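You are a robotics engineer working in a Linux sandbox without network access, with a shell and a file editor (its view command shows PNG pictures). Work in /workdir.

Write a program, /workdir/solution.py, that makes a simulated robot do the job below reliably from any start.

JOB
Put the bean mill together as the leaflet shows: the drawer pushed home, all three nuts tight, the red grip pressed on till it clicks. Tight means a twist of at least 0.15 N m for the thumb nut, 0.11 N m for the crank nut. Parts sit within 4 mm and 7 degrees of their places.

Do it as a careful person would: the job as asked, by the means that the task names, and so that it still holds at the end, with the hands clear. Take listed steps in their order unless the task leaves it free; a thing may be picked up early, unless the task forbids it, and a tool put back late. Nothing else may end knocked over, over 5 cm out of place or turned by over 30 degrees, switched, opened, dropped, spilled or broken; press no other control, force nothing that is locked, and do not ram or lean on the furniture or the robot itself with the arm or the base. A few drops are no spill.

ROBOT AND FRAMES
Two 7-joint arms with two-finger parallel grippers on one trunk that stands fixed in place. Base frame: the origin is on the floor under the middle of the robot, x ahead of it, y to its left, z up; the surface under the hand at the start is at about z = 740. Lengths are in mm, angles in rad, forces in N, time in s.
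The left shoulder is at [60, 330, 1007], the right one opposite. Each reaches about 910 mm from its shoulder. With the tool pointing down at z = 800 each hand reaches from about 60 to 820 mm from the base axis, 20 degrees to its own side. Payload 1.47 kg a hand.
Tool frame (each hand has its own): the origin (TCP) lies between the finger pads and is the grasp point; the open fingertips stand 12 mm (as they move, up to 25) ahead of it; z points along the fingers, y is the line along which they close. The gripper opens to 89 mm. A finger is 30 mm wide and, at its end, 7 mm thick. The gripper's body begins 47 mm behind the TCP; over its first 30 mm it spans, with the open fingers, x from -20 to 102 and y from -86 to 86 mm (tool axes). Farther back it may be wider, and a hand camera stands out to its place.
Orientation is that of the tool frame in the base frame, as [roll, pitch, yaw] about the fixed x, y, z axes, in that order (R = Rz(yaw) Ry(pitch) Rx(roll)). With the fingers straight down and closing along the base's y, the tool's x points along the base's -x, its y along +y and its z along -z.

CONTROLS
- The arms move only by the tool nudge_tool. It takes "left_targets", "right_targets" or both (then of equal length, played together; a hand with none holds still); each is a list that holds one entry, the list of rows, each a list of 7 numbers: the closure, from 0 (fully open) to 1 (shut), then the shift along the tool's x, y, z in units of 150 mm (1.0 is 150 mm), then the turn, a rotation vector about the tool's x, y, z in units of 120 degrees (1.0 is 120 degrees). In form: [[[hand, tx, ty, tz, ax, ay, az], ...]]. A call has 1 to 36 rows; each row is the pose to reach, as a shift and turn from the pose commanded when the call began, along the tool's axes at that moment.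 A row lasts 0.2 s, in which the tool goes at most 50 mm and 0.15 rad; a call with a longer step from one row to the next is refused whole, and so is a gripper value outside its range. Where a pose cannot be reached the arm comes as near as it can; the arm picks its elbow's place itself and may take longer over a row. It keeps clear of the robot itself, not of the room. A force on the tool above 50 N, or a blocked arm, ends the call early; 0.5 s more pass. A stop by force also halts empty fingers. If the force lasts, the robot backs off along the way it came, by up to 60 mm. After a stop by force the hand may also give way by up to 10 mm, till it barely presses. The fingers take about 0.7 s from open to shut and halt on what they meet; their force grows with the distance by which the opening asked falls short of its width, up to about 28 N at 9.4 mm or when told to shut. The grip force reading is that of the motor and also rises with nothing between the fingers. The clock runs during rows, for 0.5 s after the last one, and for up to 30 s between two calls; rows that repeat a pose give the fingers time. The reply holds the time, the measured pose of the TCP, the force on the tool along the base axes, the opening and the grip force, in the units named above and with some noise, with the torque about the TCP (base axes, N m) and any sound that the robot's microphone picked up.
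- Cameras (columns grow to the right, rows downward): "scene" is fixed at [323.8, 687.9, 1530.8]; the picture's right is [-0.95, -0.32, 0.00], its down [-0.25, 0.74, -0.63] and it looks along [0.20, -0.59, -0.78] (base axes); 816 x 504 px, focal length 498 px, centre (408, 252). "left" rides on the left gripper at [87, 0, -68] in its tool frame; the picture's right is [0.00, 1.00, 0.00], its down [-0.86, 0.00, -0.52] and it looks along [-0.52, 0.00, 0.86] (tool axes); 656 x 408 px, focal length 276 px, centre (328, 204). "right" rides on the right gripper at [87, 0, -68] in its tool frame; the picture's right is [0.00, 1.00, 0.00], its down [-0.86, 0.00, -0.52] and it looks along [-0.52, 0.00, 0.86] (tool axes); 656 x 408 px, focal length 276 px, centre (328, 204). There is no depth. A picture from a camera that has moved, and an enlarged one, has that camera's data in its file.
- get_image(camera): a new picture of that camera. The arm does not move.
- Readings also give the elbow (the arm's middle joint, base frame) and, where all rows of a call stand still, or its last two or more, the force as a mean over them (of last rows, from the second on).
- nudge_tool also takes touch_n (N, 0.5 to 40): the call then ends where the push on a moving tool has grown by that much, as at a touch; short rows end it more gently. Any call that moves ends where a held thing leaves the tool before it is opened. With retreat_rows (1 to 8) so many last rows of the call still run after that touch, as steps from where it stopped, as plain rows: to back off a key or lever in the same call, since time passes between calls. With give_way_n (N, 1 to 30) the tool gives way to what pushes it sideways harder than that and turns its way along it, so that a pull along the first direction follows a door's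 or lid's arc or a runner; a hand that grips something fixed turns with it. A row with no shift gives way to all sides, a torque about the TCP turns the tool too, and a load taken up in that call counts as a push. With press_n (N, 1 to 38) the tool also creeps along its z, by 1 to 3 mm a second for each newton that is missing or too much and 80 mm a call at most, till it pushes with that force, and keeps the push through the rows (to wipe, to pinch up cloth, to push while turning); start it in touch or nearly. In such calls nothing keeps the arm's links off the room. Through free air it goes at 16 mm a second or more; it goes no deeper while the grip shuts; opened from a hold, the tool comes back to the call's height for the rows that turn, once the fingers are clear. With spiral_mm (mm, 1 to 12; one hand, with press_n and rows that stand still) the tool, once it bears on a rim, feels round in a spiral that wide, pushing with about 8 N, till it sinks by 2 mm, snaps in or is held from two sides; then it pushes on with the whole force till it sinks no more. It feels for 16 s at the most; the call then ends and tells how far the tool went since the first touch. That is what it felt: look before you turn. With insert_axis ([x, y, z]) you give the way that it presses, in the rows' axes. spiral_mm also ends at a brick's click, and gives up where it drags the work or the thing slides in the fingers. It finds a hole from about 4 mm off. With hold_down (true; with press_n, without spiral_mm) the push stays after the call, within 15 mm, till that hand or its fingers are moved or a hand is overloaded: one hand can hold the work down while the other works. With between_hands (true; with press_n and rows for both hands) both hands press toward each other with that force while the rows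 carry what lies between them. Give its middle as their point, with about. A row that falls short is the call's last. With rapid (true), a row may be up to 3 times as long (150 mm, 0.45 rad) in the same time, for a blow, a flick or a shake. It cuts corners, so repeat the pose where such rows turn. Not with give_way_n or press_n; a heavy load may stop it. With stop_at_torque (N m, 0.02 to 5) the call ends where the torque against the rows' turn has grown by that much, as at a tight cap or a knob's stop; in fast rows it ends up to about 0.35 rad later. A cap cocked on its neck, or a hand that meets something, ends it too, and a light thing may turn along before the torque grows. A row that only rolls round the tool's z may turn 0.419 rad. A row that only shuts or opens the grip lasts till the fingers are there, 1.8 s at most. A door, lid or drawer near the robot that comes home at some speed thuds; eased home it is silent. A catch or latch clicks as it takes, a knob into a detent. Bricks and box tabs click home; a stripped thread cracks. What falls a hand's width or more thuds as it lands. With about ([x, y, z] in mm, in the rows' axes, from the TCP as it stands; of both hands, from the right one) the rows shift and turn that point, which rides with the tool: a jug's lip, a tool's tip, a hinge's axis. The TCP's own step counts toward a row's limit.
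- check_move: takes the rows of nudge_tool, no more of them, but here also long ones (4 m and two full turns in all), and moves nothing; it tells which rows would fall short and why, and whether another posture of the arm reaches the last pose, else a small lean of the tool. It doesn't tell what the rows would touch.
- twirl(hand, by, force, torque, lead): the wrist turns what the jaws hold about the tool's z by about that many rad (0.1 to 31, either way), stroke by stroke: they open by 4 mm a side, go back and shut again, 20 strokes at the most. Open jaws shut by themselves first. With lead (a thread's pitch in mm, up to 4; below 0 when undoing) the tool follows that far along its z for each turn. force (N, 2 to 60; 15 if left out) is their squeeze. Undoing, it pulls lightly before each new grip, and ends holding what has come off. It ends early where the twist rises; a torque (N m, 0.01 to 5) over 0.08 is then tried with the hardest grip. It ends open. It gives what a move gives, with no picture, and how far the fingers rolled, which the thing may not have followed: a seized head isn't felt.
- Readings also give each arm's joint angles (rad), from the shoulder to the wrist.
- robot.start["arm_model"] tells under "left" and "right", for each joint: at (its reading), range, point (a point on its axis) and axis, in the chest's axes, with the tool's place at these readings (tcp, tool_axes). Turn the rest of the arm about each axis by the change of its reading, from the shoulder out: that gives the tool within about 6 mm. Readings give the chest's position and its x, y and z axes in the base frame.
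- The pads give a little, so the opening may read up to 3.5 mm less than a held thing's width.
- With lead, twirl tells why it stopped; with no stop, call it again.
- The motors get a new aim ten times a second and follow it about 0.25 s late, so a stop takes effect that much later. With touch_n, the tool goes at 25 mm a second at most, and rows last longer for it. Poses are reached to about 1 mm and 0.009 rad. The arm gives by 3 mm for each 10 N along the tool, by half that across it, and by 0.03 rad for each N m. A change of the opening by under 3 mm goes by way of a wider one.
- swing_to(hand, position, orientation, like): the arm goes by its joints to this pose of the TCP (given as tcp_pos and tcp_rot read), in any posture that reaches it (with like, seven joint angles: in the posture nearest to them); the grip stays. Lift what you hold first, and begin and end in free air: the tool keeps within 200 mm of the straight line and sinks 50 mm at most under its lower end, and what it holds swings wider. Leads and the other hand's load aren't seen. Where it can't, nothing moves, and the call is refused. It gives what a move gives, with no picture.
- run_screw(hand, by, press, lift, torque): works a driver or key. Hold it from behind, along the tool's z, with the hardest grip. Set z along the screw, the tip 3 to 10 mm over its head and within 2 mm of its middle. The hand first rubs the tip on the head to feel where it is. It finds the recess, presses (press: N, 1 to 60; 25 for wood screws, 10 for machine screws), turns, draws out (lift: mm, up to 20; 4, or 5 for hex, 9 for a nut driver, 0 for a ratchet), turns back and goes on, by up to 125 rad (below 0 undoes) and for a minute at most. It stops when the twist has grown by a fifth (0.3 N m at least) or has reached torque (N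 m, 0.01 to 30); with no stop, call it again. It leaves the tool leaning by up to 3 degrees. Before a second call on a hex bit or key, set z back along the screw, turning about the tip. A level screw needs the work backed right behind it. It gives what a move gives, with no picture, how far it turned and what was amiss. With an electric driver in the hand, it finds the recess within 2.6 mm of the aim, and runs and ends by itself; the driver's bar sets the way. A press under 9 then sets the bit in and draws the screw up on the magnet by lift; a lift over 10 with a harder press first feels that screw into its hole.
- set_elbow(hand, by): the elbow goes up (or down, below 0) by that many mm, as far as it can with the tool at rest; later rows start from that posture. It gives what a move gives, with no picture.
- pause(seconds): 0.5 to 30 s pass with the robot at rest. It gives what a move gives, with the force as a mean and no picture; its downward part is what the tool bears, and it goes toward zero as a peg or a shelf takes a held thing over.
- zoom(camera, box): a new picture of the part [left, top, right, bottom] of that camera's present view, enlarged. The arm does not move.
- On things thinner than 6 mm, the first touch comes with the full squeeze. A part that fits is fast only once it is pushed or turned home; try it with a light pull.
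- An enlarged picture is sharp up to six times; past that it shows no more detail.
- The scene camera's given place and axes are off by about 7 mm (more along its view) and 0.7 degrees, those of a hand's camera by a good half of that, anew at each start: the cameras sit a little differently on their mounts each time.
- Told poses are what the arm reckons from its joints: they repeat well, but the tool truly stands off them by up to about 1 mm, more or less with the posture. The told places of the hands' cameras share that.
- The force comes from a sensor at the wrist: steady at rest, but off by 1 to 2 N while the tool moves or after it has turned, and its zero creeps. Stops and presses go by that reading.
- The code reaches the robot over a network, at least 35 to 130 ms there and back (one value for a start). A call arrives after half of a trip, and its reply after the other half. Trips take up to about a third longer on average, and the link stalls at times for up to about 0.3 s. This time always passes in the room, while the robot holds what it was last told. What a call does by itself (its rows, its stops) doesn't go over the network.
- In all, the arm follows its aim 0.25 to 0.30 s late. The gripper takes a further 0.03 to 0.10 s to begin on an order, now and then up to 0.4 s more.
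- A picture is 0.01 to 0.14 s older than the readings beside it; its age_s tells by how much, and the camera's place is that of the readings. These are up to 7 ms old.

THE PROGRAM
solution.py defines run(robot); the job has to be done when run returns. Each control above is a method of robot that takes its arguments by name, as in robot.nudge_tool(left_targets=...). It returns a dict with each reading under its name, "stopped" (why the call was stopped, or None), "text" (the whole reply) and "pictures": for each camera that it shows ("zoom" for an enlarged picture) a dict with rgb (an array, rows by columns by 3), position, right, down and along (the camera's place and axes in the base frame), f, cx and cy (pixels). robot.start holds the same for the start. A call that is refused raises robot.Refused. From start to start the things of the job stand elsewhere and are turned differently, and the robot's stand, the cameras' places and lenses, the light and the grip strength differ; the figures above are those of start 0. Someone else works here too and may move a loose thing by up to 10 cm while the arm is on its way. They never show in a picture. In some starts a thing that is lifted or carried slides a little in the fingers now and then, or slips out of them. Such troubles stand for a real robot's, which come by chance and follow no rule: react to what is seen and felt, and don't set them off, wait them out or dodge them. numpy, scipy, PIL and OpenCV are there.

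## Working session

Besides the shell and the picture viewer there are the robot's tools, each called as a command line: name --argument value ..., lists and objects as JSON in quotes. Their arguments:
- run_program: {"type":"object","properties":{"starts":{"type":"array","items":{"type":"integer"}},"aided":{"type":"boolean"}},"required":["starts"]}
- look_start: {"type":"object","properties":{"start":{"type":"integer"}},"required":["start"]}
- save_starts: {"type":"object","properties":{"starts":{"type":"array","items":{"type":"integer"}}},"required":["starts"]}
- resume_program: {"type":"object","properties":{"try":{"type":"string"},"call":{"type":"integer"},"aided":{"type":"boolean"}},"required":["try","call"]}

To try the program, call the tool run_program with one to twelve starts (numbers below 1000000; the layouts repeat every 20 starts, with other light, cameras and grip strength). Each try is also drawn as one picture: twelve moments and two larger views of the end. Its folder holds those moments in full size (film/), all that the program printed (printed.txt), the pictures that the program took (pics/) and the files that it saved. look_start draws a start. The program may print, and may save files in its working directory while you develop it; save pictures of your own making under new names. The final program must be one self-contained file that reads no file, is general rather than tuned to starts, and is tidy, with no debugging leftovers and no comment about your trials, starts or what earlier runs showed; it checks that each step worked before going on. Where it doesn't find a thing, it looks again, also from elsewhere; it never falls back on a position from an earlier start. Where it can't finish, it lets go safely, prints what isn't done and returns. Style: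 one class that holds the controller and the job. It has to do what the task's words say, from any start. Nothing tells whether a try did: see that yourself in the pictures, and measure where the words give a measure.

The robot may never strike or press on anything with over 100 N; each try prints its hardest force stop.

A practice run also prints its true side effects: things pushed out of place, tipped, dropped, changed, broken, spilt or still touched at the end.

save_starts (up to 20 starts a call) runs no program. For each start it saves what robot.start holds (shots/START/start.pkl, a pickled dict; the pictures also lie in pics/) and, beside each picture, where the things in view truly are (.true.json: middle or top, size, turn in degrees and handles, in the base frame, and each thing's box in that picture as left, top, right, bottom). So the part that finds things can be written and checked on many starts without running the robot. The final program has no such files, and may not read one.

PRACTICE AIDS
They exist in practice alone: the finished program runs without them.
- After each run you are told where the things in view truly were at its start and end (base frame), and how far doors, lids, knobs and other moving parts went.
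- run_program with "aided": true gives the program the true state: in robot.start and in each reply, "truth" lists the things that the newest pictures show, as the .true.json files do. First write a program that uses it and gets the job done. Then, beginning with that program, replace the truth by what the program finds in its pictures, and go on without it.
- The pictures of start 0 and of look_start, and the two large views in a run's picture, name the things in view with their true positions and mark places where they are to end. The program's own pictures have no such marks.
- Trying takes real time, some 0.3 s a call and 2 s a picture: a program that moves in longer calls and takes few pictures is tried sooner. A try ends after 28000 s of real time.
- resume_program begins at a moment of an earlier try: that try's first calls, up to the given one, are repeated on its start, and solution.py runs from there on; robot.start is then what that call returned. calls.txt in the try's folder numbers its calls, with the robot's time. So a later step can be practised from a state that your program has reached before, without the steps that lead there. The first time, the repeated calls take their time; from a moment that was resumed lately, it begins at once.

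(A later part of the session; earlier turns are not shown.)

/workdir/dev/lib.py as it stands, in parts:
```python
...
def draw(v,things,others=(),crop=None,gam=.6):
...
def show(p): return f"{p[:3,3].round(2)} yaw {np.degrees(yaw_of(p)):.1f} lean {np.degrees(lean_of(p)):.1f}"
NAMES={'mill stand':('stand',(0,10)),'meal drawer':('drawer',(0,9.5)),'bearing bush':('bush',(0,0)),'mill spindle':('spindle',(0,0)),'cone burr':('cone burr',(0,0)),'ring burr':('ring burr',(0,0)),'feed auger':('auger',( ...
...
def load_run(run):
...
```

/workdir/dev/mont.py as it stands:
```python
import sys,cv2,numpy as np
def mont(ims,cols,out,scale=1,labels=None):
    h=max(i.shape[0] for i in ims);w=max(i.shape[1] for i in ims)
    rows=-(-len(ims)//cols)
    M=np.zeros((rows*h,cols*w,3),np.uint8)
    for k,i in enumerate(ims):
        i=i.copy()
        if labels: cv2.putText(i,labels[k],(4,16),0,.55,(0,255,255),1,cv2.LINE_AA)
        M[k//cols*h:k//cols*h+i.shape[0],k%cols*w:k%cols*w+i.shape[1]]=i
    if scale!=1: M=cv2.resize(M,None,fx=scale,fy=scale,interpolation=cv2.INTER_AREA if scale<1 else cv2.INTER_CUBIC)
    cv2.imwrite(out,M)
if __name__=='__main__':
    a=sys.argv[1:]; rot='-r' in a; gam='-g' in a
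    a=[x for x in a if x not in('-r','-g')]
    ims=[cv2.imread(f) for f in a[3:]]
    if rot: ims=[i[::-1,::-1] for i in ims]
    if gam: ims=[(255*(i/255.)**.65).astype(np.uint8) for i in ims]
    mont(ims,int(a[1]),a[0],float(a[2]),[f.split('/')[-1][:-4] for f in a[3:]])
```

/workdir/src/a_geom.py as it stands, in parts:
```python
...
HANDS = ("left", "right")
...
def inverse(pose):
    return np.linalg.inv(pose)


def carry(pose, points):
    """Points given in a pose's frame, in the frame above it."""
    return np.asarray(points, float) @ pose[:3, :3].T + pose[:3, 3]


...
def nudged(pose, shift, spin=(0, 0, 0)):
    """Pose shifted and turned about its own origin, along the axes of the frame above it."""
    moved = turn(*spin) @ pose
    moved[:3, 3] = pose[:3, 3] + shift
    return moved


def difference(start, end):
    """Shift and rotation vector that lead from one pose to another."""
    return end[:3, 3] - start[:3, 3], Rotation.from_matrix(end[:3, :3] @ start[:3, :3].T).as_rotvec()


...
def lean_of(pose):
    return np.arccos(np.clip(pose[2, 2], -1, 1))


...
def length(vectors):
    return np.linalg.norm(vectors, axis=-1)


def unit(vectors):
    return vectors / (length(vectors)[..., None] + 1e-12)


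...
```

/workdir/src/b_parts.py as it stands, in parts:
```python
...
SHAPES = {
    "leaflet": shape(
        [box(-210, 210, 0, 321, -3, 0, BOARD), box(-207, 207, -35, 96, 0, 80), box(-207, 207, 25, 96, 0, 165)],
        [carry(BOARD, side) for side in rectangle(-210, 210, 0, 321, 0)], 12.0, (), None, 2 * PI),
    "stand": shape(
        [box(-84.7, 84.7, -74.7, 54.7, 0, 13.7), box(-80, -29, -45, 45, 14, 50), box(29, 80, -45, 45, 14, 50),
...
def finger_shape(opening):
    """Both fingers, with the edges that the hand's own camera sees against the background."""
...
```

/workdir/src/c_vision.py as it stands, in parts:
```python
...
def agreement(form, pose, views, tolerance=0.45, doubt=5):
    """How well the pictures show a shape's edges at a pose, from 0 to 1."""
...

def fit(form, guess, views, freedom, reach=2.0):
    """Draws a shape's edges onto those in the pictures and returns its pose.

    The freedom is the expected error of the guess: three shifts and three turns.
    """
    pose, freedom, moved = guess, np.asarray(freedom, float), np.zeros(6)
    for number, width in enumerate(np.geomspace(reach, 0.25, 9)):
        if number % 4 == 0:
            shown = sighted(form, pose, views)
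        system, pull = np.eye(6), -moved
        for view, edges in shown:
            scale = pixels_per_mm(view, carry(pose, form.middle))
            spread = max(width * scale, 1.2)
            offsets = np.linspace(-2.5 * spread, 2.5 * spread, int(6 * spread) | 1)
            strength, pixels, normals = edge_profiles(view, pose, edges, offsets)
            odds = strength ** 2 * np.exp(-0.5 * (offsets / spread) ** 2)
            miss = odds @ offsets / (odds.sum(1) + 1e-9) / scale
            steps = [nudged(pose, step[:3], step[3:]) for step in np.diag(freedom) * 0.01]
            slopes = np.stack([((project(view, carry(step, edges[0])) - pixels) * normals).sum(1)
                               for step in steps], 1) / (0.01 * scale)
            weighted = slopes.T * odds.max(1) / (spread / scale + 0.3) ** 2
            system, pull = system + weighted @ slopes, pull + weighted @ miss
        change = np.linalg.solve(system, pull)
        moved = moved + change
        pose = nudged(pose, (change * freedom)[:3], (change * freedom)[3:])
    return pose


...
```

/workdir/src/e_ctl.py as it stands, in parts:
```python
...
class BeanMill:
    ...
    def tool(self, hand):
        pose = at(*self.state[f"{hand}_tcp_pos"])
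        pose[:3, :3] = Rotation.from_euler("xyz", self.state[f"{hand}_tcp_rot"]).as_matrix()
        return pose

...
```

```bash
cd /workdir && awk '/=== STEP 2/,0' runs/017_start40/log.txt | grep -v -e ' travel ' -e settle -e genexpr | cut -c1-200 | sed 's/  */ /g' | head -130
```

```text
=== STEP 2 clear_drawer_way real 139
 plan thumb nut left cost 1.1 tilt -0.00
 fit thumb nut in take_hold pics [23] ok 0.55 moved [0. 0.6 0. ] [0. 0. 0.] -> [455. 111.6 740. ] yaw 0.0 lean 0.0 ERR [ 0. -0.4 0.5] yaw -0 truetilt 0
 #43 t96 take_hold l [454.3 111.8 785.7] w39.2 F[ 0.9 -0.3 -0.6] 
 #44 t97 take_hold l [455.5 112.3 769.1] w39.2 F[ 0. -0.3 0.1] touch_n=6 
 #45 t98 open_to l [455.6 112.3 769.3] w25.9 F[0.5 0. 0.7] 
 fit thumb nut in look_at_load pics [24] ok 0.64 moved [-0.2 0.3 -0. ] [-0. -0.3 -0. ] -> [455. 112.8 740. ] yaw 0.0 lean 0.3 ERR [-0. -0.2 -0.5] yaw -0 truetilt 1
 #47 t100 pick_up l [455.8 112.2 799.5] w25.9 F[ 0.4 -0.2 -0.1] 
 fit thumb nut in look_at_load pics [25] ok 0.61 moved [-0. 0. -0.] [ 0. -0.1 0. ] -> [474.6 230.5 764.1] yaw -0.1 lean 0.2 ERR [-0.4 0.5 -0.4] yaw -0 truetilt 0
 #50 t105 set_aside l [476. 231.1 777. ] w25.9 F[ 0.2 -0.1 -0.5] touch_n=5 
 #51 t107 set_aside l [476. 231. 769.4] w25.9 F[ 0.3 -0.3 0.4] touch_n=4 stopped in row 8 (left hand): TOUCH 
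 #52 t108 open_to l [476. 231. 769.4] w33.9 F[-0.2 -0.1 0.3] 
 #53 t109 let_go l [475.3 231. 804.3] w33.9 F[-0.5 0.2 0.1] 
SAVED 53
=== STEP 3 put_in_drawer real 193
 plan drawer left cost 0.8 tilt -0.00
 fit drawer in take_hold pics [26] ok 0.54 moved [ 2.4 -2.4 0. ] [ 0. 0. -0.9] -> [438.9 416.4 740. ] yaw -51.5 lean 0.0 ERR [-0.6 -0.5 -0.5] yaw 1 truetilt 0
 #56 t114 take_hold l [420.1 401.9 795.6] w70.1 F[0.2 0.1 0. ] 
 #57 t116 take_hold l [419.9 401.5 773.7] w70.1 F[0.2 0.1 0.2] touch_n=6 
 #58 t117 open_to l [420. 401.5 773.9] w56.0 F[-0.2 0.1 0.2] 
 fit drawer in look_at_load pics [27] ok 0.45 moved [0.3 0.4 0.2] [ 0. -0.2 -0. ] -> [439. 417. 740.2] yaw -51.5 lean 0.2 ERR [-0.5 0. -0.3] yaw 1 truetilt 0
 #60 t119 pick_up l [420.4 401.3 804.5] w56.0 F[-0.1 -0.2 -0.3] 
 fit stand in measure_stand pics [28] ok 0.73 moved [0.5 0.6 0. ] [ 0. 0. -0.1] -> [567.1 98.2 740. ] yaw -86.8 lean 0.0 ERR [ 0.1 -0.3 0. ] yaw 0 truetilt 0
 fit drawer in look_at_load pics [29] ok 0.48 moved [-0. 0.3 0.2] [-0.1 0.2 -0.1] -> [469.7 92.4 815.7] yaw -86.9 lean 0.1 ERR [ 0.2 -0.1 0.2] yaw 0 truetilt 0
 #64 t127 put_in_drawer l [447.2 90.5 795.1] w56.0 F[ 0.3 -0.4 -0.5] touch_n=5 stopped in row 13 (left hand): TOUCH 
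!! Trouble: something lies in front of the slot.
 #65 t128 recover r [ 348.7 -438.7 1089.9] w88.8 F[5. 0. 0.9] 
 #66 t130 recover l [446.1 91.1 841. ] w56.0 F[ 0.2 -0.3 -0.6] 
 fit stand in measure_stand pics [30] ok 0.74 moved [-0.2 -0.1 0. ] [0. 0. 0.] -> [566.9 98.1 740. ] yaw -86.8 lean 0.0 ERR [-0. -0.5 0. ] yaw 0 truetilt 0
 fit drawer in look_at_load pics [31] ok 0.42 moved [-0.6 0.9 0.1] [-0.1 -0.5 0.6] -> [470.8 93.7 815.2] yaw -86.2 lean 0.4 ERR [0.2 1.1 2.7] yaw 1 truetilt 4
 #70 t135 put_in_drawer l [447.1 90.3 795.5] w56.0 F[-0.6 0.3 0.6] touch_n=5 stopped in row 13 (left hand): TOUCH 
!! Trouble: something lies in front of the slot.
 #71 t136 recover r [ 348.8 -438.5 1099.7] w88.8 F[4.8 0. 0.5] 
 #72 t138 recover l [446.4 89.7 841.7] w56.0 F[-0.2 0.2 -0.3] 
 fit stand in measure_stand pics [32] ok 0.71 moved [0.1 0.1 0. ] [0. 0. 0.] -> [567.1 98.1 740. ] yaw -86.8 lean 0.0 ERR [ 0.1 -0.4 0. ] yaw 0 truetilt 0
 fit drawer in look_at_load pics [33] ok 0.42 moved [-0.2 0.1 0.1] [-0.1 0. 0.4] -> [470.9 92.9 815. ] yaw -86.9 lean 0.4 ERR [-0.6 1.5 3.6] yaw 1 truetilt 4
 #76 t144 put_in_drawer l [448.1 89.7 794.8] w56.0 F[ 0. 0.2 -0.6] touch_n=5 stopped in row 13 (left hand): TOUCH 
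!! Trouble: something lies in front of the slot.
 #77 t145 recover r [ 348.2 -438.4 1109.4] w88.8 F[ 5.9 -0.3 0.4] 
 #78 t146 recover l [447.3 89.7 841.1] w56.0 F[-0.1 0. -0.4] 
 fit stand in measure_stand pics [34] ok 0.73 moved [-0.1 0.1 0. ] [0. 0. 0.] -> [567. 98.2 740. ] yaw -86.8 lean 0.0 ERR [ 0. -0.3 0. ] yaw 0 truetilt 0
 fit drawer in look_at_load pics [35] ok 0.45 moved [-0.5 0. -0. ] [-0. -0.1 -0.2] -> [470. 92.8 814.4] yaw -87.1 lean 0.2 ERR [-0.4 1.3 2.9] yaw 1 truetilt 3
 #82 t152 put_in_drawer l [448.1 90.5 794. ] w56.0 F[-0.5 0. 0.9] touch_n=5 stopped in row 12 (left hand): TOUCH 
!! Trouble: something lies in front of the slot.
 #83 t153 recover r [ 348.4 -438.2 1119.3] w88.8 F[ 5.5 -0.2 0.7] 
 #84 t154 recover l [448.1 90.2 840.7] w56.0 F[-0.2 0.1 -0.3] 
 fit stand in measure_stand pics [36] ok 0.73 moved [ 0.2 -0.1 0. ] [ 0. 0. -0.] -> [567.2 98.1 740. ] yaw -86.9 lean 0.0 ERR [ 0.2 -0.4 0. ] yaw 0 truetilt 0
 fit drawer in look_at_load pics [37] ok 0.44 moved [-0. -0.2 -0. ] [ 0. 0.2 -0.3] -> [470.7 93.1 814.1] yaw -86.9 lean 0.4 ERR [-0.7 0.7 2.7] yaw 0 truetilt 3
 #88 t159 put_in_drawer l [448.8 89.3 793.8] w56.0 F[0. 0.4 2.8] touch_n=5 
 #89 t160 hover l [448.5 90.2 790.8] w56.0 F[-0.3 0.2 5.2] 
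 #92 t164 put_in_drawer l [456.4 90.4 790.1] w56.0 F[-0.6 0.4 0.7] touch_n=4 stopped in row 5 (left hand): TOUCH 
 #93 t165 put_in_drawer l [449.3 89.6 789.9] w56.0 F[ 0.3 0. -0.2] 
 fit drawer in look_at_load pics [38] ok 0.47 moved [ 1.1 -0.7 -1.6] [ 0.1 -0.6 -0.3] -> [473.4 91.6 754.9] yaw -87.3 lean 0.6 ERR [-0.3 0.1 -0.7] yaw -0 truetilt 1
 #95 t166 hover l [447.6 91.5 790.7] w56.0 F[ 0.2 0.2 -0.9] 
 #98 t172 put_in_drawer l [495.8 93.2 790.6] w56.0 F[-0.1 0.2 2.4] touch_n=4 
 #99 t173 put_in_drawer l [495.7 93.1 790.7] w56.0 F[-0.1 0.2 1. ] touch_n=3 stopped in row 3 (left hand): TOUCH 
 #100 t174 open_to l [495.7 93.1 790.6] w65.3 F[ 0. -0.3 0.2] 
 #101 t176 let_go l [494.8 93.4 835.7] w65.3 F[ 0.1 -0.1 -0.1] 
SAVED 101
=== STEP 4 push_drawer_home real 289
 #104 t182 push_drawer_home l [432.4 90.4 790.5] w6.4 F[-0.5 -0.1 -0.4] touch_n=6 
 #105 t185 push_drawer_home l [474.4 92.6 790.5] w6.4 F[-0.2 0.2 0. ] touch_n=5 
 #106 t188 push_drawer_home l [484.2 93.7 790.4] w6.4 F[ 0.2 0. -0.2] touch_n=4 stopped in row 14 (left hand): TOUCH 
 #107 t190 push_drawer_home l [442.6 91.5 961.4] w6.4 F[0.5 0. 0.1] 
 #108 t192 open_to l [442.7 91.6 961.1] w88.8 F[ 0.2 0.1 -0.2] 
 fit stand in measure_stand pics [39] ok 0.74 moved [-0. 0. 0.] [0. 0. 0.1] -> [567.1 98.1 740. ] yaw -86.8 lean 0.0 ERR [ 0.2 -0.4 0. ] yaw 0 truetilt 0
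 fit drawer in push_drawer_home pics [39, 40] ok 0.39 moved [0.2 0.4 0. ] [ 0. 0. -0.] -> [560.8 98.1 755. ] yaw -86.8 lean 0.0 ERR [-0.6 0.6 -0.5] yaw 0 truetilt 0
SAVED 110
=== STEP 5 stack bush real 309
 plan bush right cost 3.6 tilt -0.00
 fit bush in take_hold pics [41] ok 0.64 moved [-1.3 1.4 0. ] [0. 0. 0.] -> [ 610.8 -164.9 740. ] yaw 0.0 lean 0.0 ERR [-1.2 0.1 0.5] yaw 0 truetilt 0
 #114 t204 take_hold r [ 610.8 -165.7 791.6] w36.0 F[4.7 0.2 0.4] 
 #115 t206 take_hold r [ 611. -165.3 778.2] w36.0 F[0.6 0. 0.1] touch_n=6 
 #116 t207 open_to r [ 611. -165.4 778.3] w21.1 F[ 0.3 -0.5 -0.2] 
 fit bush in look_at_load pics [42] ok 0.57 moved [2.1 1.6 4. ] [-0. -0.2 0. ] -> [ 613.1 -163.7 744. ] yaw 0.0 lean 0.2 ERR [1.1 1.3 3.5] yaw -0 truetilt 0
 #118 t208 pick_up r [ 610.8 -165.3 808.9] w21.1 F[-0.1 -0.3 -0.7] 
 fit stand in measure_stand pics [43] ok 0.48 moved [-1.4 0.2 -0. ] [0. 0. 0.2] -> [565.7 98.3 740. ] yaw -86.5 lean 0.0 ERR [-1.3 -0.3 0. ] yaw 0 truetilt 0
 fit stand in aim pics [44, 45] ok 0.44 moved [0.2 0. 0.8] [0. 0. 0.1] -> [565.9 98.3 740.8] yaw -86.5 lean 0.0 ERR [-1.1 -0.3 0.8] yaw 1 truetilt 0
 fit bush in look_at_load pics [46] ok 0.52 moved [-0.1 -0.1 -0.1] [ 0. -0.1 0. ] -> [565.9 98.5 824.7] yaw 18.2 lean 0.0 ERR [-0.1 1.5 5.2] yaw 0 truetilt 0
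 #125 t216 hover r [565.4 96.5 839.2] w21.1 F[0.8 0.9 1. ] 
 #128 t219 lower r [564.3 96. 840.4] w21.1 F[2.7 2.2 1.4] touch_n=4 stopped in row 4 (right hand): TOUCH 
 #129 t220 lower r [563.6 95.1 844.2] w21.1 F[ 0.6 -0.1 -0.2] 
 fit bush in look_at_load pics [47] ok 0.55 moved [ 0.3 0.1 -0.2] [ 0. -0. -0.] -> [565. 97.1 809.6] yaw 18.5 lean 0.5 ERR [0. 1.2 4.1] yaw 0 truetilt 1
 #131 t221 hover r [564.3 96.5 846.1] w21.1 F[ 0.1 -0.1 -0.1] 
 #134 t225 lower r [565.3 97. 838.4] w21.1 F[ 1.3 1.5 -1.2] touch_n=4 stopped in row 7 (right hand): TOUCH 
 #135 t226 lower r [564.2 96.4 844.5] w21.1 F[-0.1 -0.1 -0.7] 
 fit bush in look_at_load pics [48] ok 0.51 moved [-0.2 -0.4 0.1] [ 0. -0.1 0. ] -> [565.5 98.5 810. ] yaw 18.5 lean 0.3 ERR [-0.5 1.4 4.5] yaw 0 truetilt 0
 #137 t228 hover r [566. 97. 842.4] w21.1 F[-0.2 0. -0.8] 
 #141 t235 lower r [565.5 97.3 830.8] w21.1 F[-0.1 -0.4 0.5] touch_n=4 stopped in row 11 (right hand): TOUCH 
 #142 t236 lower r [565.3 97.3 835.6] w21.1 F[-0.1 -0.4 -0.5] 
 fit bush in look_at_load pics [49] ok 0.51 moved [ 0. 0.1 -0.1] [-0. -0. -0.] -> [566.6 99.5 801.1] yaw 18.5 lean 0.3 ERR [-0.4 1.4 4.6] yaw -0 truetilt 0
 #144 t237 hover r [565.1 96.9 835.4] w21.1 F[ 3.3 2.8 -1.8] 
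 #148 t241 lower r [564.4 95.6 836.3] w21.1 F[ 4.1 4.6 -1. ] touch_n=4 stopped in row 4 (right hand): TOUCH 
 #149 t242 lower r [562.1 93.5 841.6] w21.1 F[0.6 1.4 1.6] 
 fit bush in look_at_load pics [50] ok 0.23 moved [ 0.2 0.2 -0.1] [ 0. 0. -0.] -> [563.3 95.5 806.9] yaw 18.3 lean 0.7 ERR [-0.6 0.6 4.4] yaw 0 truetilt 11
 #151 t243 hover r [565.2 95.5 840.7] w21.1 F[0.2 0.6 0.1] 
 #152 t245 lower r [564.2 95.3 838.4] w21.1 F[-0.9 -0.4 -0.4] touch_n=4 stopped in row 6 (right hand): TOUCH 
 #153 t246 lower r [565.4 95.2 843.7] w21.1 F[-0.1 0.2 -0.3] 
 fit bush in look_at_load pics [51] ok 0.29 moved [0.4 0.4 2.1] [ 0.1 -0. -0. ] -> [567.5 97.9 811.1] yaw 18.3 lean 0.3 ERR [-0.6 0.9 6.6] yaw 0 truetilt 12
 #155 t247 hover r [562.7 96.8 841. ] w21.1 F[ 0.1 0.1 -0.6] 
 #157 t250 lower r [564.1 95.9 832.7] w21.1 F[ 1. -0.4 -0.8] touch_n=4 stopped in row 9 (right hand): TOUCH 
 #158 t252 lower r [564.1 95.9 837.1] w21.1 F[-0.2 -2.8 -0.6] 
 fit bush in look_at_load pics [52] ok 0.24 moved [-0.3 -0.4 0.1] [ 0.1 -0. -0. ] -> [565.6 98. 804.6] yaw 18.2 lean 0.3 ERR [-0.3 1. 6.1] yaw -0 truetilt 12
 #160 t253 hover r [564.4 95.9 837.2] w21.1 F[-2.6 -5.9 0.3] 
 #164 t258 lower r [566.1 98.3 831. ] w21.1 F[-0.2 -2.9 0.4] touch_n=4 stopped in row 9 (right hand): TOUCH 
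 #165 t259 lower r [566.1 98.2 835.2] w21.1 F[ 0.4 -2.8 -1. ] 
 fit bush in look_at_load pics [53] ok 0.53 moved [ 0.7 0.8 -0.4] [-0. 0. -0.] -> [568.4 101.3 802.3] yaw 18.6 lean 0.0 ERR [1.4 2.3 5.8] yaw -0 truetilt 1
 #167 t260 hover r [564.4 96. 838. ] w21.1 F[ 5.3 2.6 -1.3] 
 #171 t265 lower r [562.8 94.5 834.8] w21.1 F[ 0.6 -1.2 -0.3] touch_n=4 stopped in row 5 (right hand): TOUCH 
 #172 t266 lower r [562.9 94.2 839.6] w21.1 F[ 0. -0.7 -0.5] 
 fit bush in look_at_load pics [54] ok 0.26 moved [3. 4.2 3.9] [-0. -0. 0.] -> [568.2 101.5 810.6] yaw 18.3 lean 0.1 ERR [3.2 4.5 9.1] yaw 0 truetilt 20
!! Trouble: the bush does not go down to its place.
 #174 t267 recover l [ 349.3 440.3 1089.7] w88.8 F[0.4 0.1 0. ] 
 #175 t268 recover r [562.7 94.2 850.5] w21.1 F[ 0.4 -0.7 -0.3] 
 fit bush in look_at_load pics [55] ok 0.23 moved [ 0.2 0. -0. ] [ 0. -0. -0.] -> [450. 20.7 764.3] yaw 18.5 lean 0.1 ERR [3. 4.7 7.8] yaw 0 truetilt 20
 #178 t273 set_aside r [444.6 12.4 778.7] w21.1 F[-0.2 -0.2 0.6] touch_n=5 stopped in row 5 (right hand): TOUCH 
!! Trouble: the place for the bush is not free.
 #179 t274 recover l [ 348.9 440.2 1099.3] w88.8 F[0.7 0.1 0.2] 
 #180 t275 recover r [444.6 12.2 788.9] w21.1 F[-0.3 -0.3 -0.4] 
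 fit bush in look_at_load pics [56] ok 0.23 moved [ 0.2 0.1 -0.1] [-0. -0. 0.] -> [450.7 20.3 764.4] yaw 18.0 lean 0.1 ERR [2.7 4.4 7.9] yaw -0 truetilt 20
 #183 t279 set_aside r [444.2 12.8 778.9] w21.1 F[0.1 0.8 0.6] touch_n=5 stopped in row 5 (right hand): TOUCH 
!! Trouble: the place for the bush is not free.
 #184 t280 recover l [ 348.6 440.1 1109.4] w88.8 F[0. 0.3 0. ] 
 #185 t281 recover r [444.3 12.7 788.9] w21.1 F[-0.4 0.5 -0.3] 
 fit bush in look_at_load pics [57] ok 0.23 moved [-0.2 -0.3 0.1] [ 0. -0. -0.] -> [449.6 19.9 764.6] yaw 18.5 lean 0.1 ERR [2.6 4.9 8.1] yaw 0 truetilt 20
 #188 t285 set_aside r [444.5 12.7 778.8] w21.1 F[0.3 0.2 0.6] touch_n=5 stopped in row 5 (right hand): TOUCH 
!! Trouble: the place for the bush is not free.
 #189 t286 recover l [ 348.4 440.2 1119.2] w88.8 F[ 0.4 -0.4 0.2] 
 #190 t287 recover r [444.4 12.4 788.2] w21.1 F[ 0.1 0. -0.6] 
 fit bush in look_at_load pics [58] ok 0.23 moved [-0.2 0. 0. ] [ 0. -0. 0.] -> [450.3 19.9 765.4] yaw 18.4 lean 0.4 ERR [2.3 4.8 7.9] yaw 0 truetilt 20
```

```bash
cd /workdir && cat > dev/t20.py <<'E'
exec(open('/workdir/dev/lib.py').read())
V,view,fits,truth=load_run('runs/017_start40')
for t in truth: print(t['name'],t['centre'],t['yaw'],t['foot_top_z'])
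print([(n,show(p)) for n,p in V[28]['things']])
ims=[]
for n in (28,29,31,38):
    v=view(V[n]); ims.append(draw(v,[]))
cv2.imwrite('/tmp/a.png',np.vstack([np.hstack(ims[:2]),np.hstack(ims[2:])]))
E
OMP_NUM_THREADS=1 python3 dev/t20.py; awk '/=== STEP 2/,0' runs/017_start46/log.txt | grep -v -e settle -e genexpr | cut -c1-200 | sed 's/  */ /g' | sed -n 28,42p
```

```text
mill stand [557.0, 98.0, 823.0] -87.0 [740.0, 906.0]
meal drawer [432.0, 411.0, 756.0] -52.0 [740.0, 772.0]
bearing bush [612.0, -165.0, 750.0] 57.0 [740.0, 761.0]
mill spindle [643.0, -44.0, 817.0] -76.0 [744.0, 891.0]
cone burr [409.0, 237.0, 754.0] 73.0 [740.0, 768.0]
ring burr [555.0, 316.0, 753.0] -177.0 [740.0, 766.0]
feed auger [681.0, 64.0, 756.0] -137.0 [740.0, 772.0]
bean hopper [692.0, 398.0, 769.0] 1.0 [740.0, 798.0]
bearing bridge [394.0, -4.0, 755.0] -80.0 [740.0, 770.0]
mill crank [533.0, -63.0, 752.0] -30.0 [740.0, 764.0]
thumb nut [670.0, 174.0, 747.0] -65.0 [740.0, 755.0]
thumb nut [455.0, 112.0, 747.0] 89.0 [740.0, 755.0]
crank nut [424.0, -183.0, 748.0] 74.0 [740.0, 757.0]
crank grip [368.0, -170.0, 757.0] 4.0 [740.0, 774.0]
spindle block [648.0, -67.0, 752.0] -76.0 [740.0, 764.0]
[('leaflet', '[826.5 100.9 740. ] yaw -89.9 lean 0.0'), ('stand', '[566.6  97.6 740. ] yaw -86.8 lean 0.0'), ('hopper', '[691.9 396.8 740. ] yaw 0.0 lean 0.0'), ('block', '[642.5 -45.  740. ] yaw -75.8 lean 0.0'), ('spindle', '[642.5 -45.  744. ] yaw -75.8 lean 0.0'), ('bridge', '[393.7  -5.1 740. ] yaw 99.5 lean 0.0'), ('drawer', '[469.8  92.1 815.5] yaw -86.8 lean 0.1'), ('ring burr', '[554.9 314.8 740. ] yaw 160.0 lean 0.0'), ('cone burr', '[409.  236.1 740. ] yaw 72.9 lean 0.0'), ('auger', '[680.6  62.1 740. ] yaw 41.2 lean 0.0'), ('grip', '[ 367.8 -171.1  740. ] yaw 0.0 lean 0.0'), ('bush', '[ 612.1 -166.3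  740. ] yaw 0.0 lean 0.0'), ('thumb nut', '[475. 231. 740.] yaw 0.0 lean 0.0'), ('thumb nut', '[669.2 172.6 740. ] yaw 0.0 lean 0.0'), ('crank', '[500.4 -45.8 740. ] yaw -30.3 lean 0.0'), ('crank nut', '[ 424.6 -184.2  740. ] yaw 0.0 lean 0.0')]
 plan bush left cost 1.1 tilt -0.00
 #66 t137 travel l [484.5 33.4 817.3] w35.6 F[ 0.1 0.1 -0.2] J[ 0.1 0.4 0.6 2. -0.3 0.8 1.1] e1257 
 fit bush in take_hold pics [30] ok 0.67 moved [ 0.7 -0.6 0. ] [0. 0. 0.] -> [484.1 33. 740. ] yaw 0.0 lean 0.0 ERR [-0.9 0. 0.5] yaw 0 truetilt 0
 #68 t138 take_hold l [484. 33.2 790.2] w35.6 F[-0.3 0. -0.3] 
 #69 t139 take_hold l [483.9 32.8 779.5] w35.6 F[-0.3 -0.1 0.2] touch_n=6 
 #70 t141 open_to l [484.8 33.5 779.6] w21.6 F[-0.7 -0.3 0.1] 
 fit bush in look_at_load pics [31] ok 0.53 moved [0.3 0.2 0.2] [-0. 0.1 0. ] -> [484.3 33.6 740.2] yaw -0.0 lean 0.1 ERR [-0.7 -0.4 -0.3] yaw 0 truetilt 0
 #72 t142 pick_up l [484.2 33.3 809.4] w21.6 F[-0.3 -0.5 0. ] 
 #73 t144 travel l [464.8 33.6 804.9] w21.6 F[-0.5 -0.3 -0.7] J[ 0.1 0.4 0.6 2.1 -0.3 0.7 1.1] e1259 
 fit bush in look_at_load pics [32] ok 0.55 moved [ 0.4 -0. 0. ] [ 0. -0. -0.] -> [464.8 33.6 765.5] yaw -0.1 lean 0.1 ERR [-0.2 -0.3 -0. ] yaw 0 truetilt 0
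 #75 t146 set_aside l [462.9 33.8 787.2] w21.6 F[ 0.1 0. -0.5] touch_n=5 
 #76 t148 set_aside l [463.3 33.6 779.8] w21.6 F[-0.3 -0.3 0.2] touch_n=4 stopped in row 9 (left hand): TOUCH 
 #77 t150 open_to l [463.3 33.6 779.8] w31.0 F[-0.1 0. 0. ] 
 #78 t151 let_go l [463.3 33.3 821. ] w31.0 F[0.1 0.4 0.3] 
 plan stand left cost 0.8 tilt -0.00
```

View /tmp/a.png

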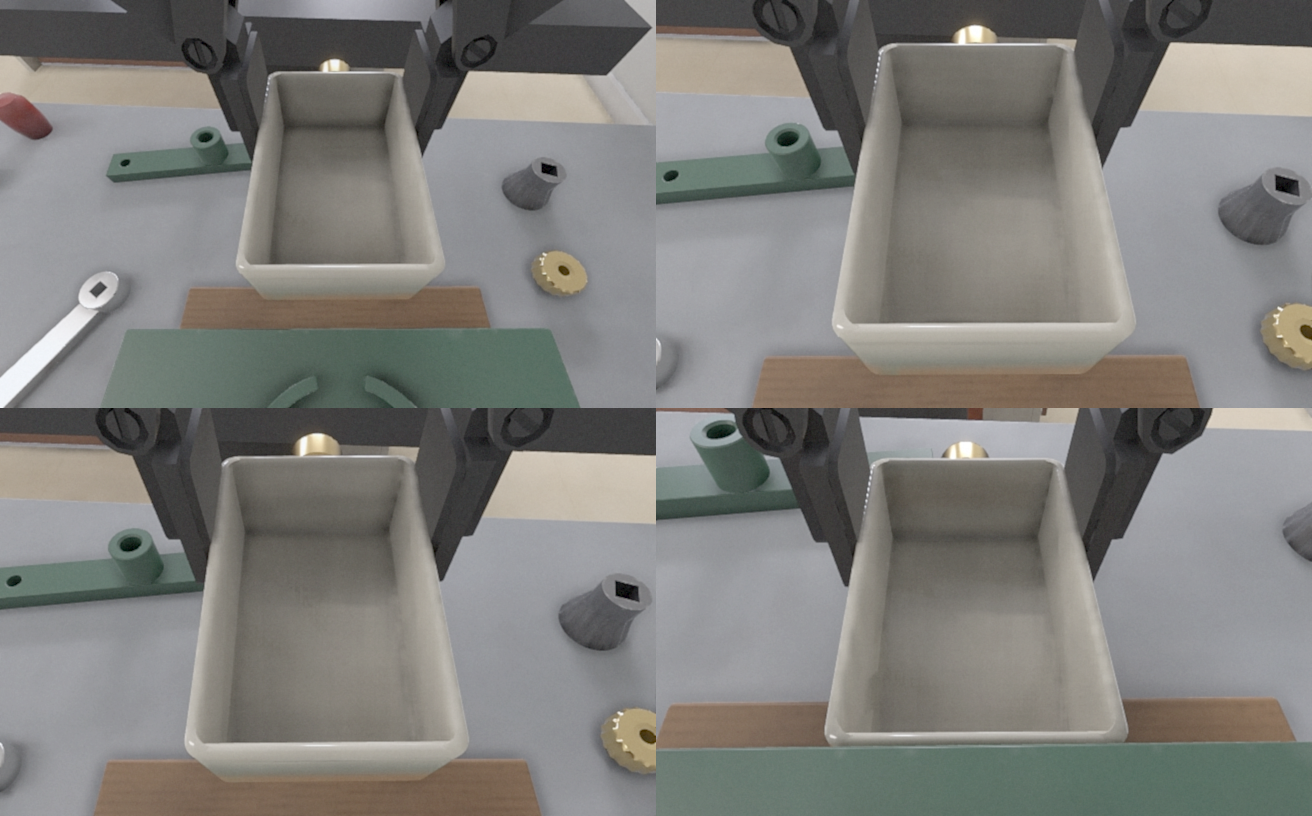

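```bash
cd /workdir && awk '/plan stand/,0' runs/017_start46/log.txt | grep -v -e settle -e genexpr | cut -c1-200 | sed 's/  */ /g' | head -8; cat > dev/t20.py <<'E'
exec(open('/workdir/dev/lib.py').read())
V,view,fits,truth=load_run('runs/017_start46')
ims=[]
for f in fits:
    if f['name']=='stand' and f['where']=='take_hold':
        v=view(V[f['pics'][0]]); ims.append(draw(v,[(SHAPES['stand'],f['pose'])]))
cv2.imwrite('/tmp/a.png',np.hstack(ims[:2]))
E
OMP_NUM_THREADS=1 python3 dev/t20.py
```

```text
 plan stand left cost 0.8 tilt -0.00
 #54 t114 travel l [582.3 71.3 952. ] w80.3 F[ 0.4 -0.1 -0.6] J[ 0. 0.5 0.6 1.6 -0.3 1.2 0.7] e1251 
 fit stand in take_hold pics [26] ok 0.58 moved [ 0.8 -0. -0. ] [ 0. 0. -0.1] -> [583.4 71.4 740. ] yaw 95.1 lean 0.0 ERR [-0.6 -0.7 -0. ] yaw 0 truetilt 0
 #56 t115 take_hold l [583.4 71.4 927.7] w80.3 F[ 0.4 -0.1 -0.3] 
 #57 t119 take_hold l [584.4 70.9 869.8] w80.3 F[-0.2 -0.1 -0.1] touch_n=6 stopped in row 14 (left hand): TOUCH 
!! Trouble: the fingers met something on the way to the stand.
 #58 t120 recover r [ 350.3 -439.8 1089.6] w88.9 F[-0.8 -0.1 -0.2] 
 #59 t121 recover l [584. 71.6 886.3] w80.3 F[-0.1 -0.1 -0.3] 
```

View /tmp/a.png

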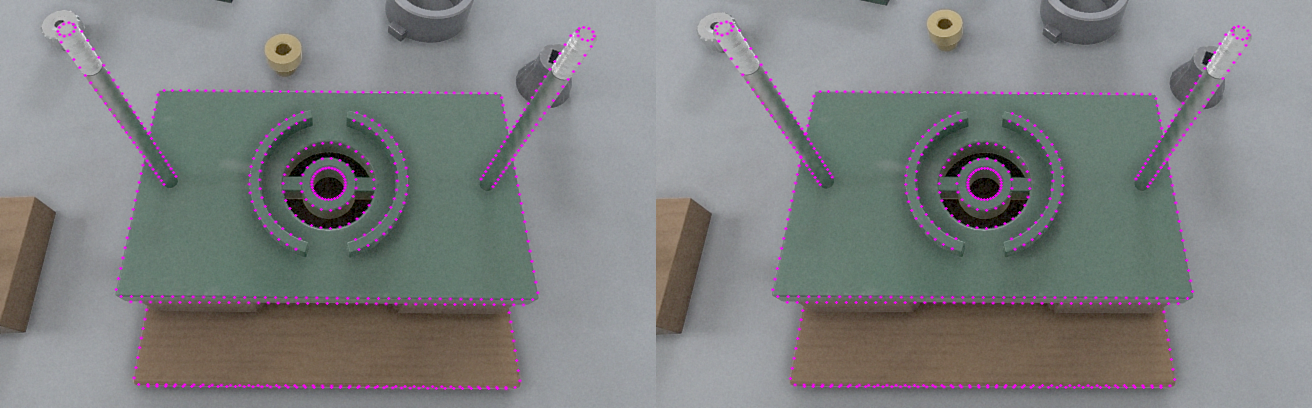

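```bash
cd /workdir && python3 - <<'E'
import re
p='src/c_vision.py';s=open(p).read()
s=s.replace('''def fit(form, guess, views, freedom, reach=2.0):
    """Draws a shape's edges onto those in the pictures and returns its pose.

    The freedom is the expected error of the guess: three shifts and three turns.
    """
    pose, freedom, moved = guess, np.asarray(freedom, float), np.zeros(6)
''','''def fit(form, guess, views, freedom, reach=2.0, axes=np.eye(3)):
    """Draws a shape's edges onto those in the pictures and returns its pose.

    The freedom is the expected error of the guess: three shifts along some axes and three turns about them.
    """
    pose, freedom, moved = guess, np.kron(np.eye(2), axes) * freedom, np.zeros(6)
''')
s=s.replace("for step in np.diag(freedom) * 0.01]","for step in freedom.T * 0.01]")
s=s.replace("pose = nudged(pose, (change * freedom)[:3], (change * freedom)[3:])","pose = nudged(pose, *np.split(freedom @ change, 2))")
open(p,'w').write(s)
E
cat > dev/t21.py <<'E'
exec(open('/workdir/dev/lib.py').read())
def err(name,pose,e):
    T=[t for t in e['truth'] or [] if t['name'] in NAMES and NAMES[t['name']][0]==name]
    if not T: return ''
    t=min(T,key=lambda t:length(t['centre']-pose[:3,3]))
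    mid=carry(pose,(*-np.array(NAMES[t['name']][1]),SHAPES[name].height/2))
    return f"{((mid-t['centre'])@e['tool'][:3,:3]).round(1)} lean {np.degrees(lean_of(pose)):.0f}/{t['tilt']}"
for run in sys.argv[1:]:
  V,view,fits,truth=load_run('runs/'+run)
  for f0,f in zip(fits,fits[1:]):
    if f['where']!='look_at_load': continue
    e=V[f['pics'][0]];v=view(e);form=SHAPES[f['name']];tool=e['tool']
    if f0['where']=='take_hold':
        p=fit(form,f['before'],[v],(1,1,0,0,0,.05*bool(form.symmetry)),1.0);g=inverse(tool)@p;ref=agreement(form,p,[v])
        los=unit(carry(p,form.middle)-v.camera[:3,3])
        print(run,f['name'],f['pics'],'REF %.2f'%ref,err(f['name'],p,e),'depth profile',np.array([agreement(form,fit(form,nudged(p,los*d),[v],(1,1,0,0,0,0),.6,v.camera[:3,:3]),[v],.2) for d in range(-8,9,2)]))
E
OMP_NUM_THREADS=1 python3 dev/t21.py 017_start40 017_start46 017_start52 017_start58
```

```text
017_start40 thumb nut [24] REF 0.64 [0.1 0.2 0.5] lean 0/1 depth profile [0.26 0.32 0.37 0.5  0.6  0.58 0.52 0.36 0.27]
017_start40 drawer [27] REF 0.45 [-0.4 -0.4  0.5] lean 0/0 depth profile [0.21 0.15 0.25 0.32 0.43 0.32 0.27 0.2  0.19]
017_start40 bush [42] REF 0.53 [-2.1 -0.8  0.5] lean 0/0 depth profile [0.41 0.52 0.53 0.49 0.34 0.31 0.2  0.18 0.16]
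017_start46 ring burr [24] REF 0.51 [-1.1  0.3 -0. ] lean 0/0 depth profile [0.16 0.16 0.24 0.35 0.49 0.3  0.24 0.17 0.13]
017_start46 bush [31] REF 0.53 [-0.9  0.2  0.5] lean 0/0 depth profile [0.26 0.29 0.44 0.52 0.52 0.39 0.3  0.21 0.15]
017_start52 drawer [24] REF 0.45 [-0.1  0.4  0.5] lean 0/0 depth profile [0.18 0.17 0.27 0.35 0.39 0.33 0.34 0.16 0.19]
017_start52 bush [30] REF 0.57 [1.4 0.8 0.5] lean 0/0 depth profile [0.23 0.2  0.36 0.51 0.57 0.51 0.34 0.3  0.21]
017_start52 ring burr [37] REF 0.51 [-0.5  0.5  0. ] lean 0/0 depth profile [0.16 0.21 0.24 0.29 0.49 0.4  0.29 0.25 0.2 ]
017_start52 spindle [44] REF 0.36 [ 1.3  0.4 -0.5] lean 0/0 depth profile [0.26 0.32 0.33 0.34 0.35 0.33 0.31 0.3  0.28]
017_start52 cone burr [51] REF 0.58 [-0.5  0.3  0.3] lean 0/0 depth profile [0.43 0.45 0.48 0.53 0.55 0.46 0.45 0.41 0.39]
017_start52 auger [58] REF 0.44 [-0.5  0.2  0.3] lean 0/0 depth profile [0.22 0.3  0.35 0.38 0.39 0.41 0.45 0.44 0.41]
017_start58 cone burr [24] REF 0.63 [-0.7 -0.1 -0. ] lean 0/0 depth profile [0.33 0.41 0.47 0.53 0.63 0.58 0.36 0.34 0.3 ]
017_start58 drawer [27] REF 0.48 [-0.3 -0.6  0.5] lean 0/0 depth profile [0.18 0.19 0.25 0.3  0.46 0.36 0.22 0.24 0.21]
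017_start58 bush [34] REF 0.55 [1.1 1.3 0.8] lean 0/0 depth profile [0.26 0.27 0.29 0.46 0.55 0.54 0.42 0.28 0.28]
017_start58 bush [41] REF 0.57 [ 0.  -0.5  0.5] lean 0/0 depth profile [0.19 0.26 0.35 0.56 0.57 0.51 0.34 0.3  0.2 ]
017_start58 ring burr [48] REF 0.54 [-0.  -0.1  0. ] lean 0/0 depth profile [0.18 0.18 0.26 0.29 0.49 0.42 0.3  0.25 0.19]
017_start58 spindle [56] REF 0.31 [-0.1 -0.4  0.7] lean 0/0 depth profile [0.19 0.21 0.25 0.23 0.29 0.31 0.32 0.25 0.26]
017_start58 cone burr [63] REF 0.61 [-0.7 -0.3 -0. ] lean 0/0 depth profile [0.24 0.37 0.42 0.49 0.61 0.58 0.3  0.26 0.26]
017_start58 auger [70] REF 0.51 [-0.2 -0.4 -0.1] lean 0/0 depth profile [0.22 0.37 0.38 0.43 0.44 0.43 0.34 0.26 0.27]
```

```bash
cd /workdir && cat > dev/t22.py <<'E'
exec(open('/workdir/dev/lib.py').read())
for run in sys.argv[1:]:
  V,view,fits,truth=load_run('runs/'+run)
  for h in HANDS:
    c=[e['correction'] for e in V.values() if e['hand']==h][-1];print(run,h,c[:3,3],np.degrees(difference(np.eye(4),c)[1]))
    for f in fits:
      if f['where']=='measure_stand' and V[f['pics'][0]]['hand']==h:
        e=V[f['pics'][0]];v=view(e);form=SHAPES['stand']
        p=fit(form,f['pose'],[v],(5,5,5,.03,.03,.03),2.0);d,r=difference(f['pose'],p)
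        print('   ',f['pics'],'%.2f %.2f'%(agreement(form,f['pose'],[v]),agreement(form,p,[v])),'cam',d@v.camera[:3,:3],np.degrees(r@v.camera[:3,:3]),'z',p[2,3].round(1))
E
OMP_NUM_THREADS=1 python3 dev/t22.py 017_start40  017_start52 017_start58
```

```text
017_start40 left [ 2.69 -1.35 -1.46] [-0.03  0.18  0.49]
    [28] 0.73 0.73 cam [ 0.04 -0.14 -0.46] [0.34 0.2  0.12] z 740.3
    [30] 0.74 0.74 cam [ 0.01 -0.31 -0.11] [0.37 0.17 0.11] z 739.9
    [32] 0.71 0.71 cam [ 0.02 -0.19 -0.25] [0.31 0.25 0.14] z 740.1
    [34] 0.73 0.72 cam [ 0.02 -0.23 -0.32] [0.37 0.16 0.09] z 740.2
    [36] 0.73 0.73 cam [ 0.01 -0.28 -0.01] [0.3  0.21 0.12] z 739.9
    [39] 0.74 0.76 cam [ 0.04 -0.56 -0.17] [0.72 0.07 0.07] z 739.9
017_start40 right [ 2.3  -1.45 -5.19] [-0.1  -0.09 -0.01]
    [43] 0.48 0.53 cam [ 0.37  0.54 -2.53] [0.35 0.38 0.14] z 742.4
017_start52 left [ 1.97  1.5  -9.62] [-0.19  0.12  0.25]
    [25] 0.67 0.67 cam [ 0.05 -0.13 -0.65] [ 0.43 -0.09 -0.03] z 740.5
    [27] 0.71 0.72 cam [-0.21 -0.39  0.08] [ 0.38 -0.22 -0.1 ] z 739.7
    [38] 0.52 0.56 cam [-0.16  0.04 -1.35] [ 0.55 -0.14 -0.05] z 740.9
    [52] 0.48 0.49 cam [-0.15 -0.3   0.16] [ 0.47 -0.03  0.11] z 739.7
    [59] 0.49 0.49 cam [-0.18 -0.28  0.36] [ 0.33 -0.11  0.07] z 739.7
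017_start52 right [-0.23 -0.94  9.45] [-0.03  0.17  0.19]
    [31] 0.59 0.59 cam [-0.29 -0.38  0.16] [ 0.28 -0.25 -0.14] z 739.7
    [45] 0.56 0.58 cam [-0.12 -0.07 -0.17] [-0.18  0.2   0.06] z 739.9
017_start58 left [-0.6   2.01 -1.26] [-0.08 -0.01  0.09]
    [28] 0.69 0.69 cam [-0.02 -0.29  0.1 ] [0.24 0.01 0.01] z 739.8
    [30] 0.70 0.71 cam [ 0.04 -0.47  0.25] [0.39 0.01 0.02] z 739.5
    [42] 0.52 0.52 cam [ 0.02 -0.27  0.6 ] [ 0.   -0.11  0.03] z 739.3
    [49] 0.54 0.55 cam [ 0.01 -0.26  0.33] [ 0.1  -0.04  0.04] z 739.2
    [57] 0.54 0.54 cam [-0.02 -0.21  0.44] [ 0.06 -0.01 -0.  ] z 739.1
    [64] 0.58 0.58 cam [-0.04 -0.14 -0.05] [ 0.14 -0.01 -0.01] z 739.4
    [71] 0.55 0.55 cam [-0.11 -0.25  0.51] [ 0.06 -0.12 -0.06] z 738.9
017_start58 right [ 4.7  -3.44  0.76] [-0.2  -0.04 -0.06]
```

```bash
cd /workdir && cat > dev/t23.py <<'E'
exec(open('/workdir/dev/lib.py').read())
V,view,fits,truth=load_run('runs/017_start40')
ims=[]
for ns in ((1,2),(3,4)):
    h=V[ns[0]]['hand'];c=[e['correction'] for e in V.values() if e['hand']==h][-1]
    vs=[]
    for n in ns:
        e=dict(V[n]);e['correction']=c;v=view(e);v.covers=[];vs.append(v)
    F=finger_shape(e['width']);tool=e['tool']
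    print(h,e['width'],agreement(F,tool,vs,.1),np.array([agreement(F,fit(F,nudged(tool,unit(tool[:3,3]-v.camera[:3,3])*d),vs,(2,2,0,.01,.01,.01),.6,v.camera[:3,:3]),vs,.1) for d in range(-8,9,1)]))
    ims.append(np.hstack([draw(v,[(F,tool)]) for v in vs]))
f=[f for f in fits if f['pics']==[42]][0];v=view(V[42]);p=fit(SHAPES['bush'],f['before'],[v],(1,1,0,0,0,0),1)
v2=view(V[43]);f2=[f for f in fits if f['pics']==[43]][0]
ims.append(np.hstack([draw(v,[(SHAPES['bush'],p),(finger_shape(V[42]['width']),V[42]['tool'])]),draw(v2,[(SHAPES['stand'],f2['pose'])])]))
cv2.imwrite('/tmp/a.png',np.vstack(ims))
E
OMP_NUM_THREADS=1 python3 dev/t23.py
```

```text
right 88.8 0.7549261264857128 [0.03 0.03 0.26 0.35 0.39 0.54 0.58 0.64 0.76 0.61 0.58 0.47 0.45 0.41 0.29 0.04 0.06]
left 88.8 0.7075648837327456 [0.03 0.03 0.12 0.12 0.38 0.47 0.51 0.5  0.7  0.58 0.55 0.45 0.43 0.41 0.03 0.09 0.09]
```

View /tmp/a.png

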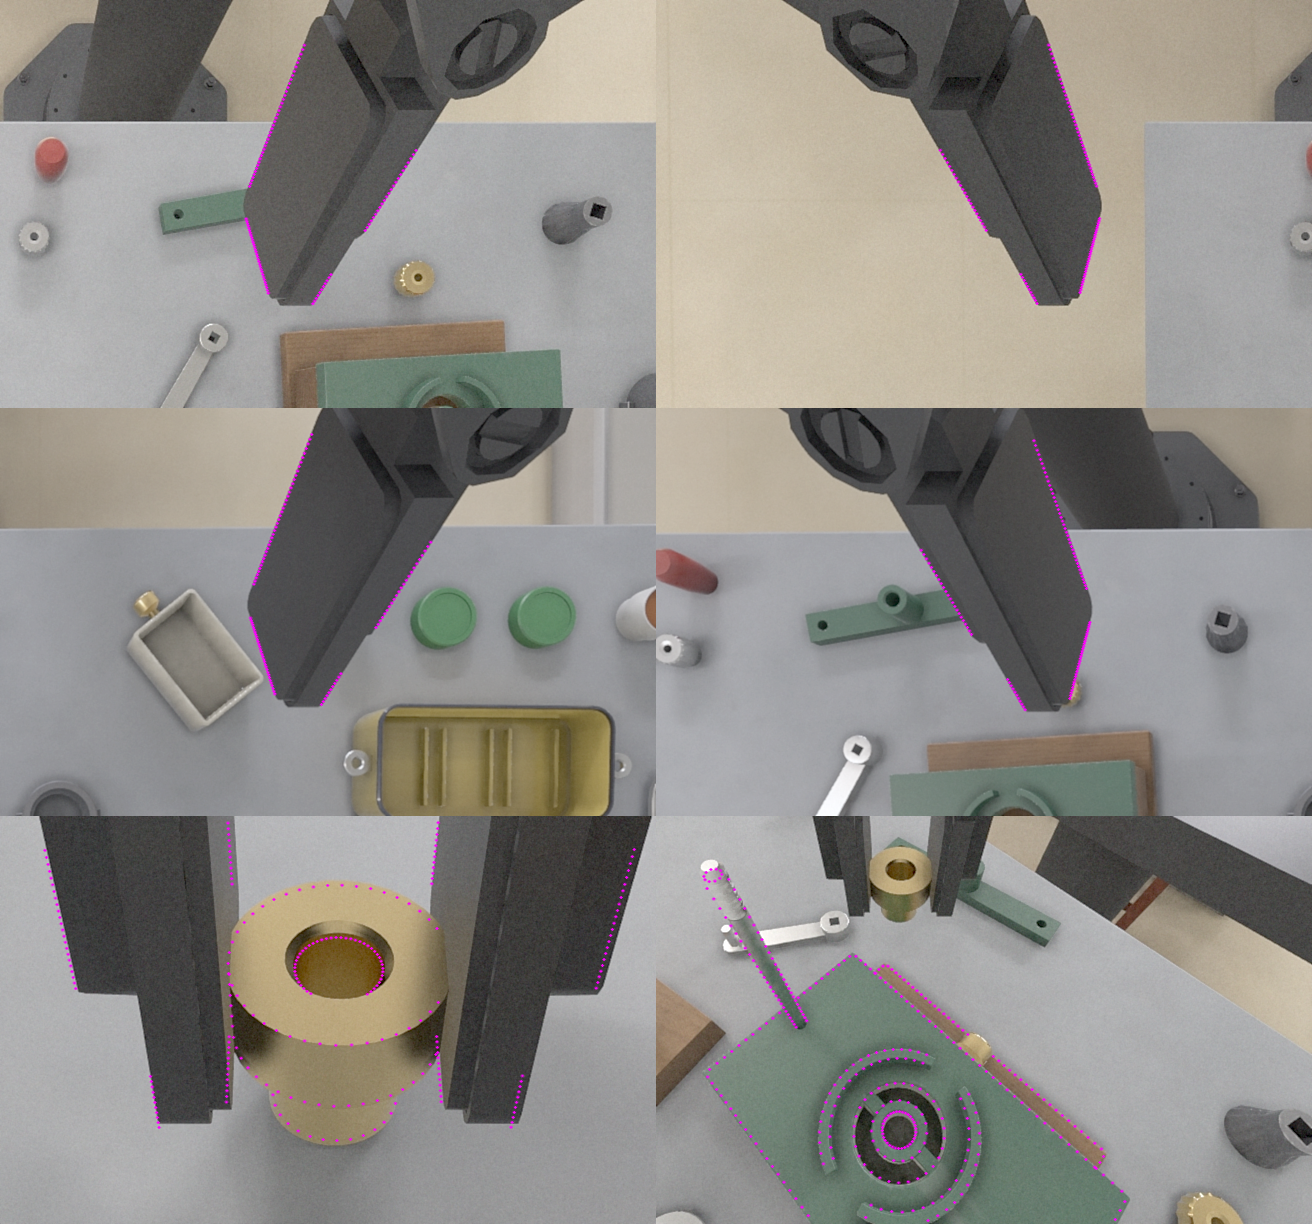

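```bash
cd /workdir && ls shots | tr '\n' ' '; python3 - <<'E'
import cv2,glob,numpy as np
ims=[cv2.resize(cv2.imread(glob.glob(f'shots/{k}/pics/*scene.png')[0]),(408,252),interpolation=cv2.INTER_AREA) for k in range(20)]
cv2.imwrite('/tmp/a.png',np.vstack([np.hstack(ims[i:i+4]) for i in range(0,20,4)]))
E
```

```text
0 1 10 11 12 13 14 15 16 17 18 19 2 3 4 5 6 7 8 9 
```

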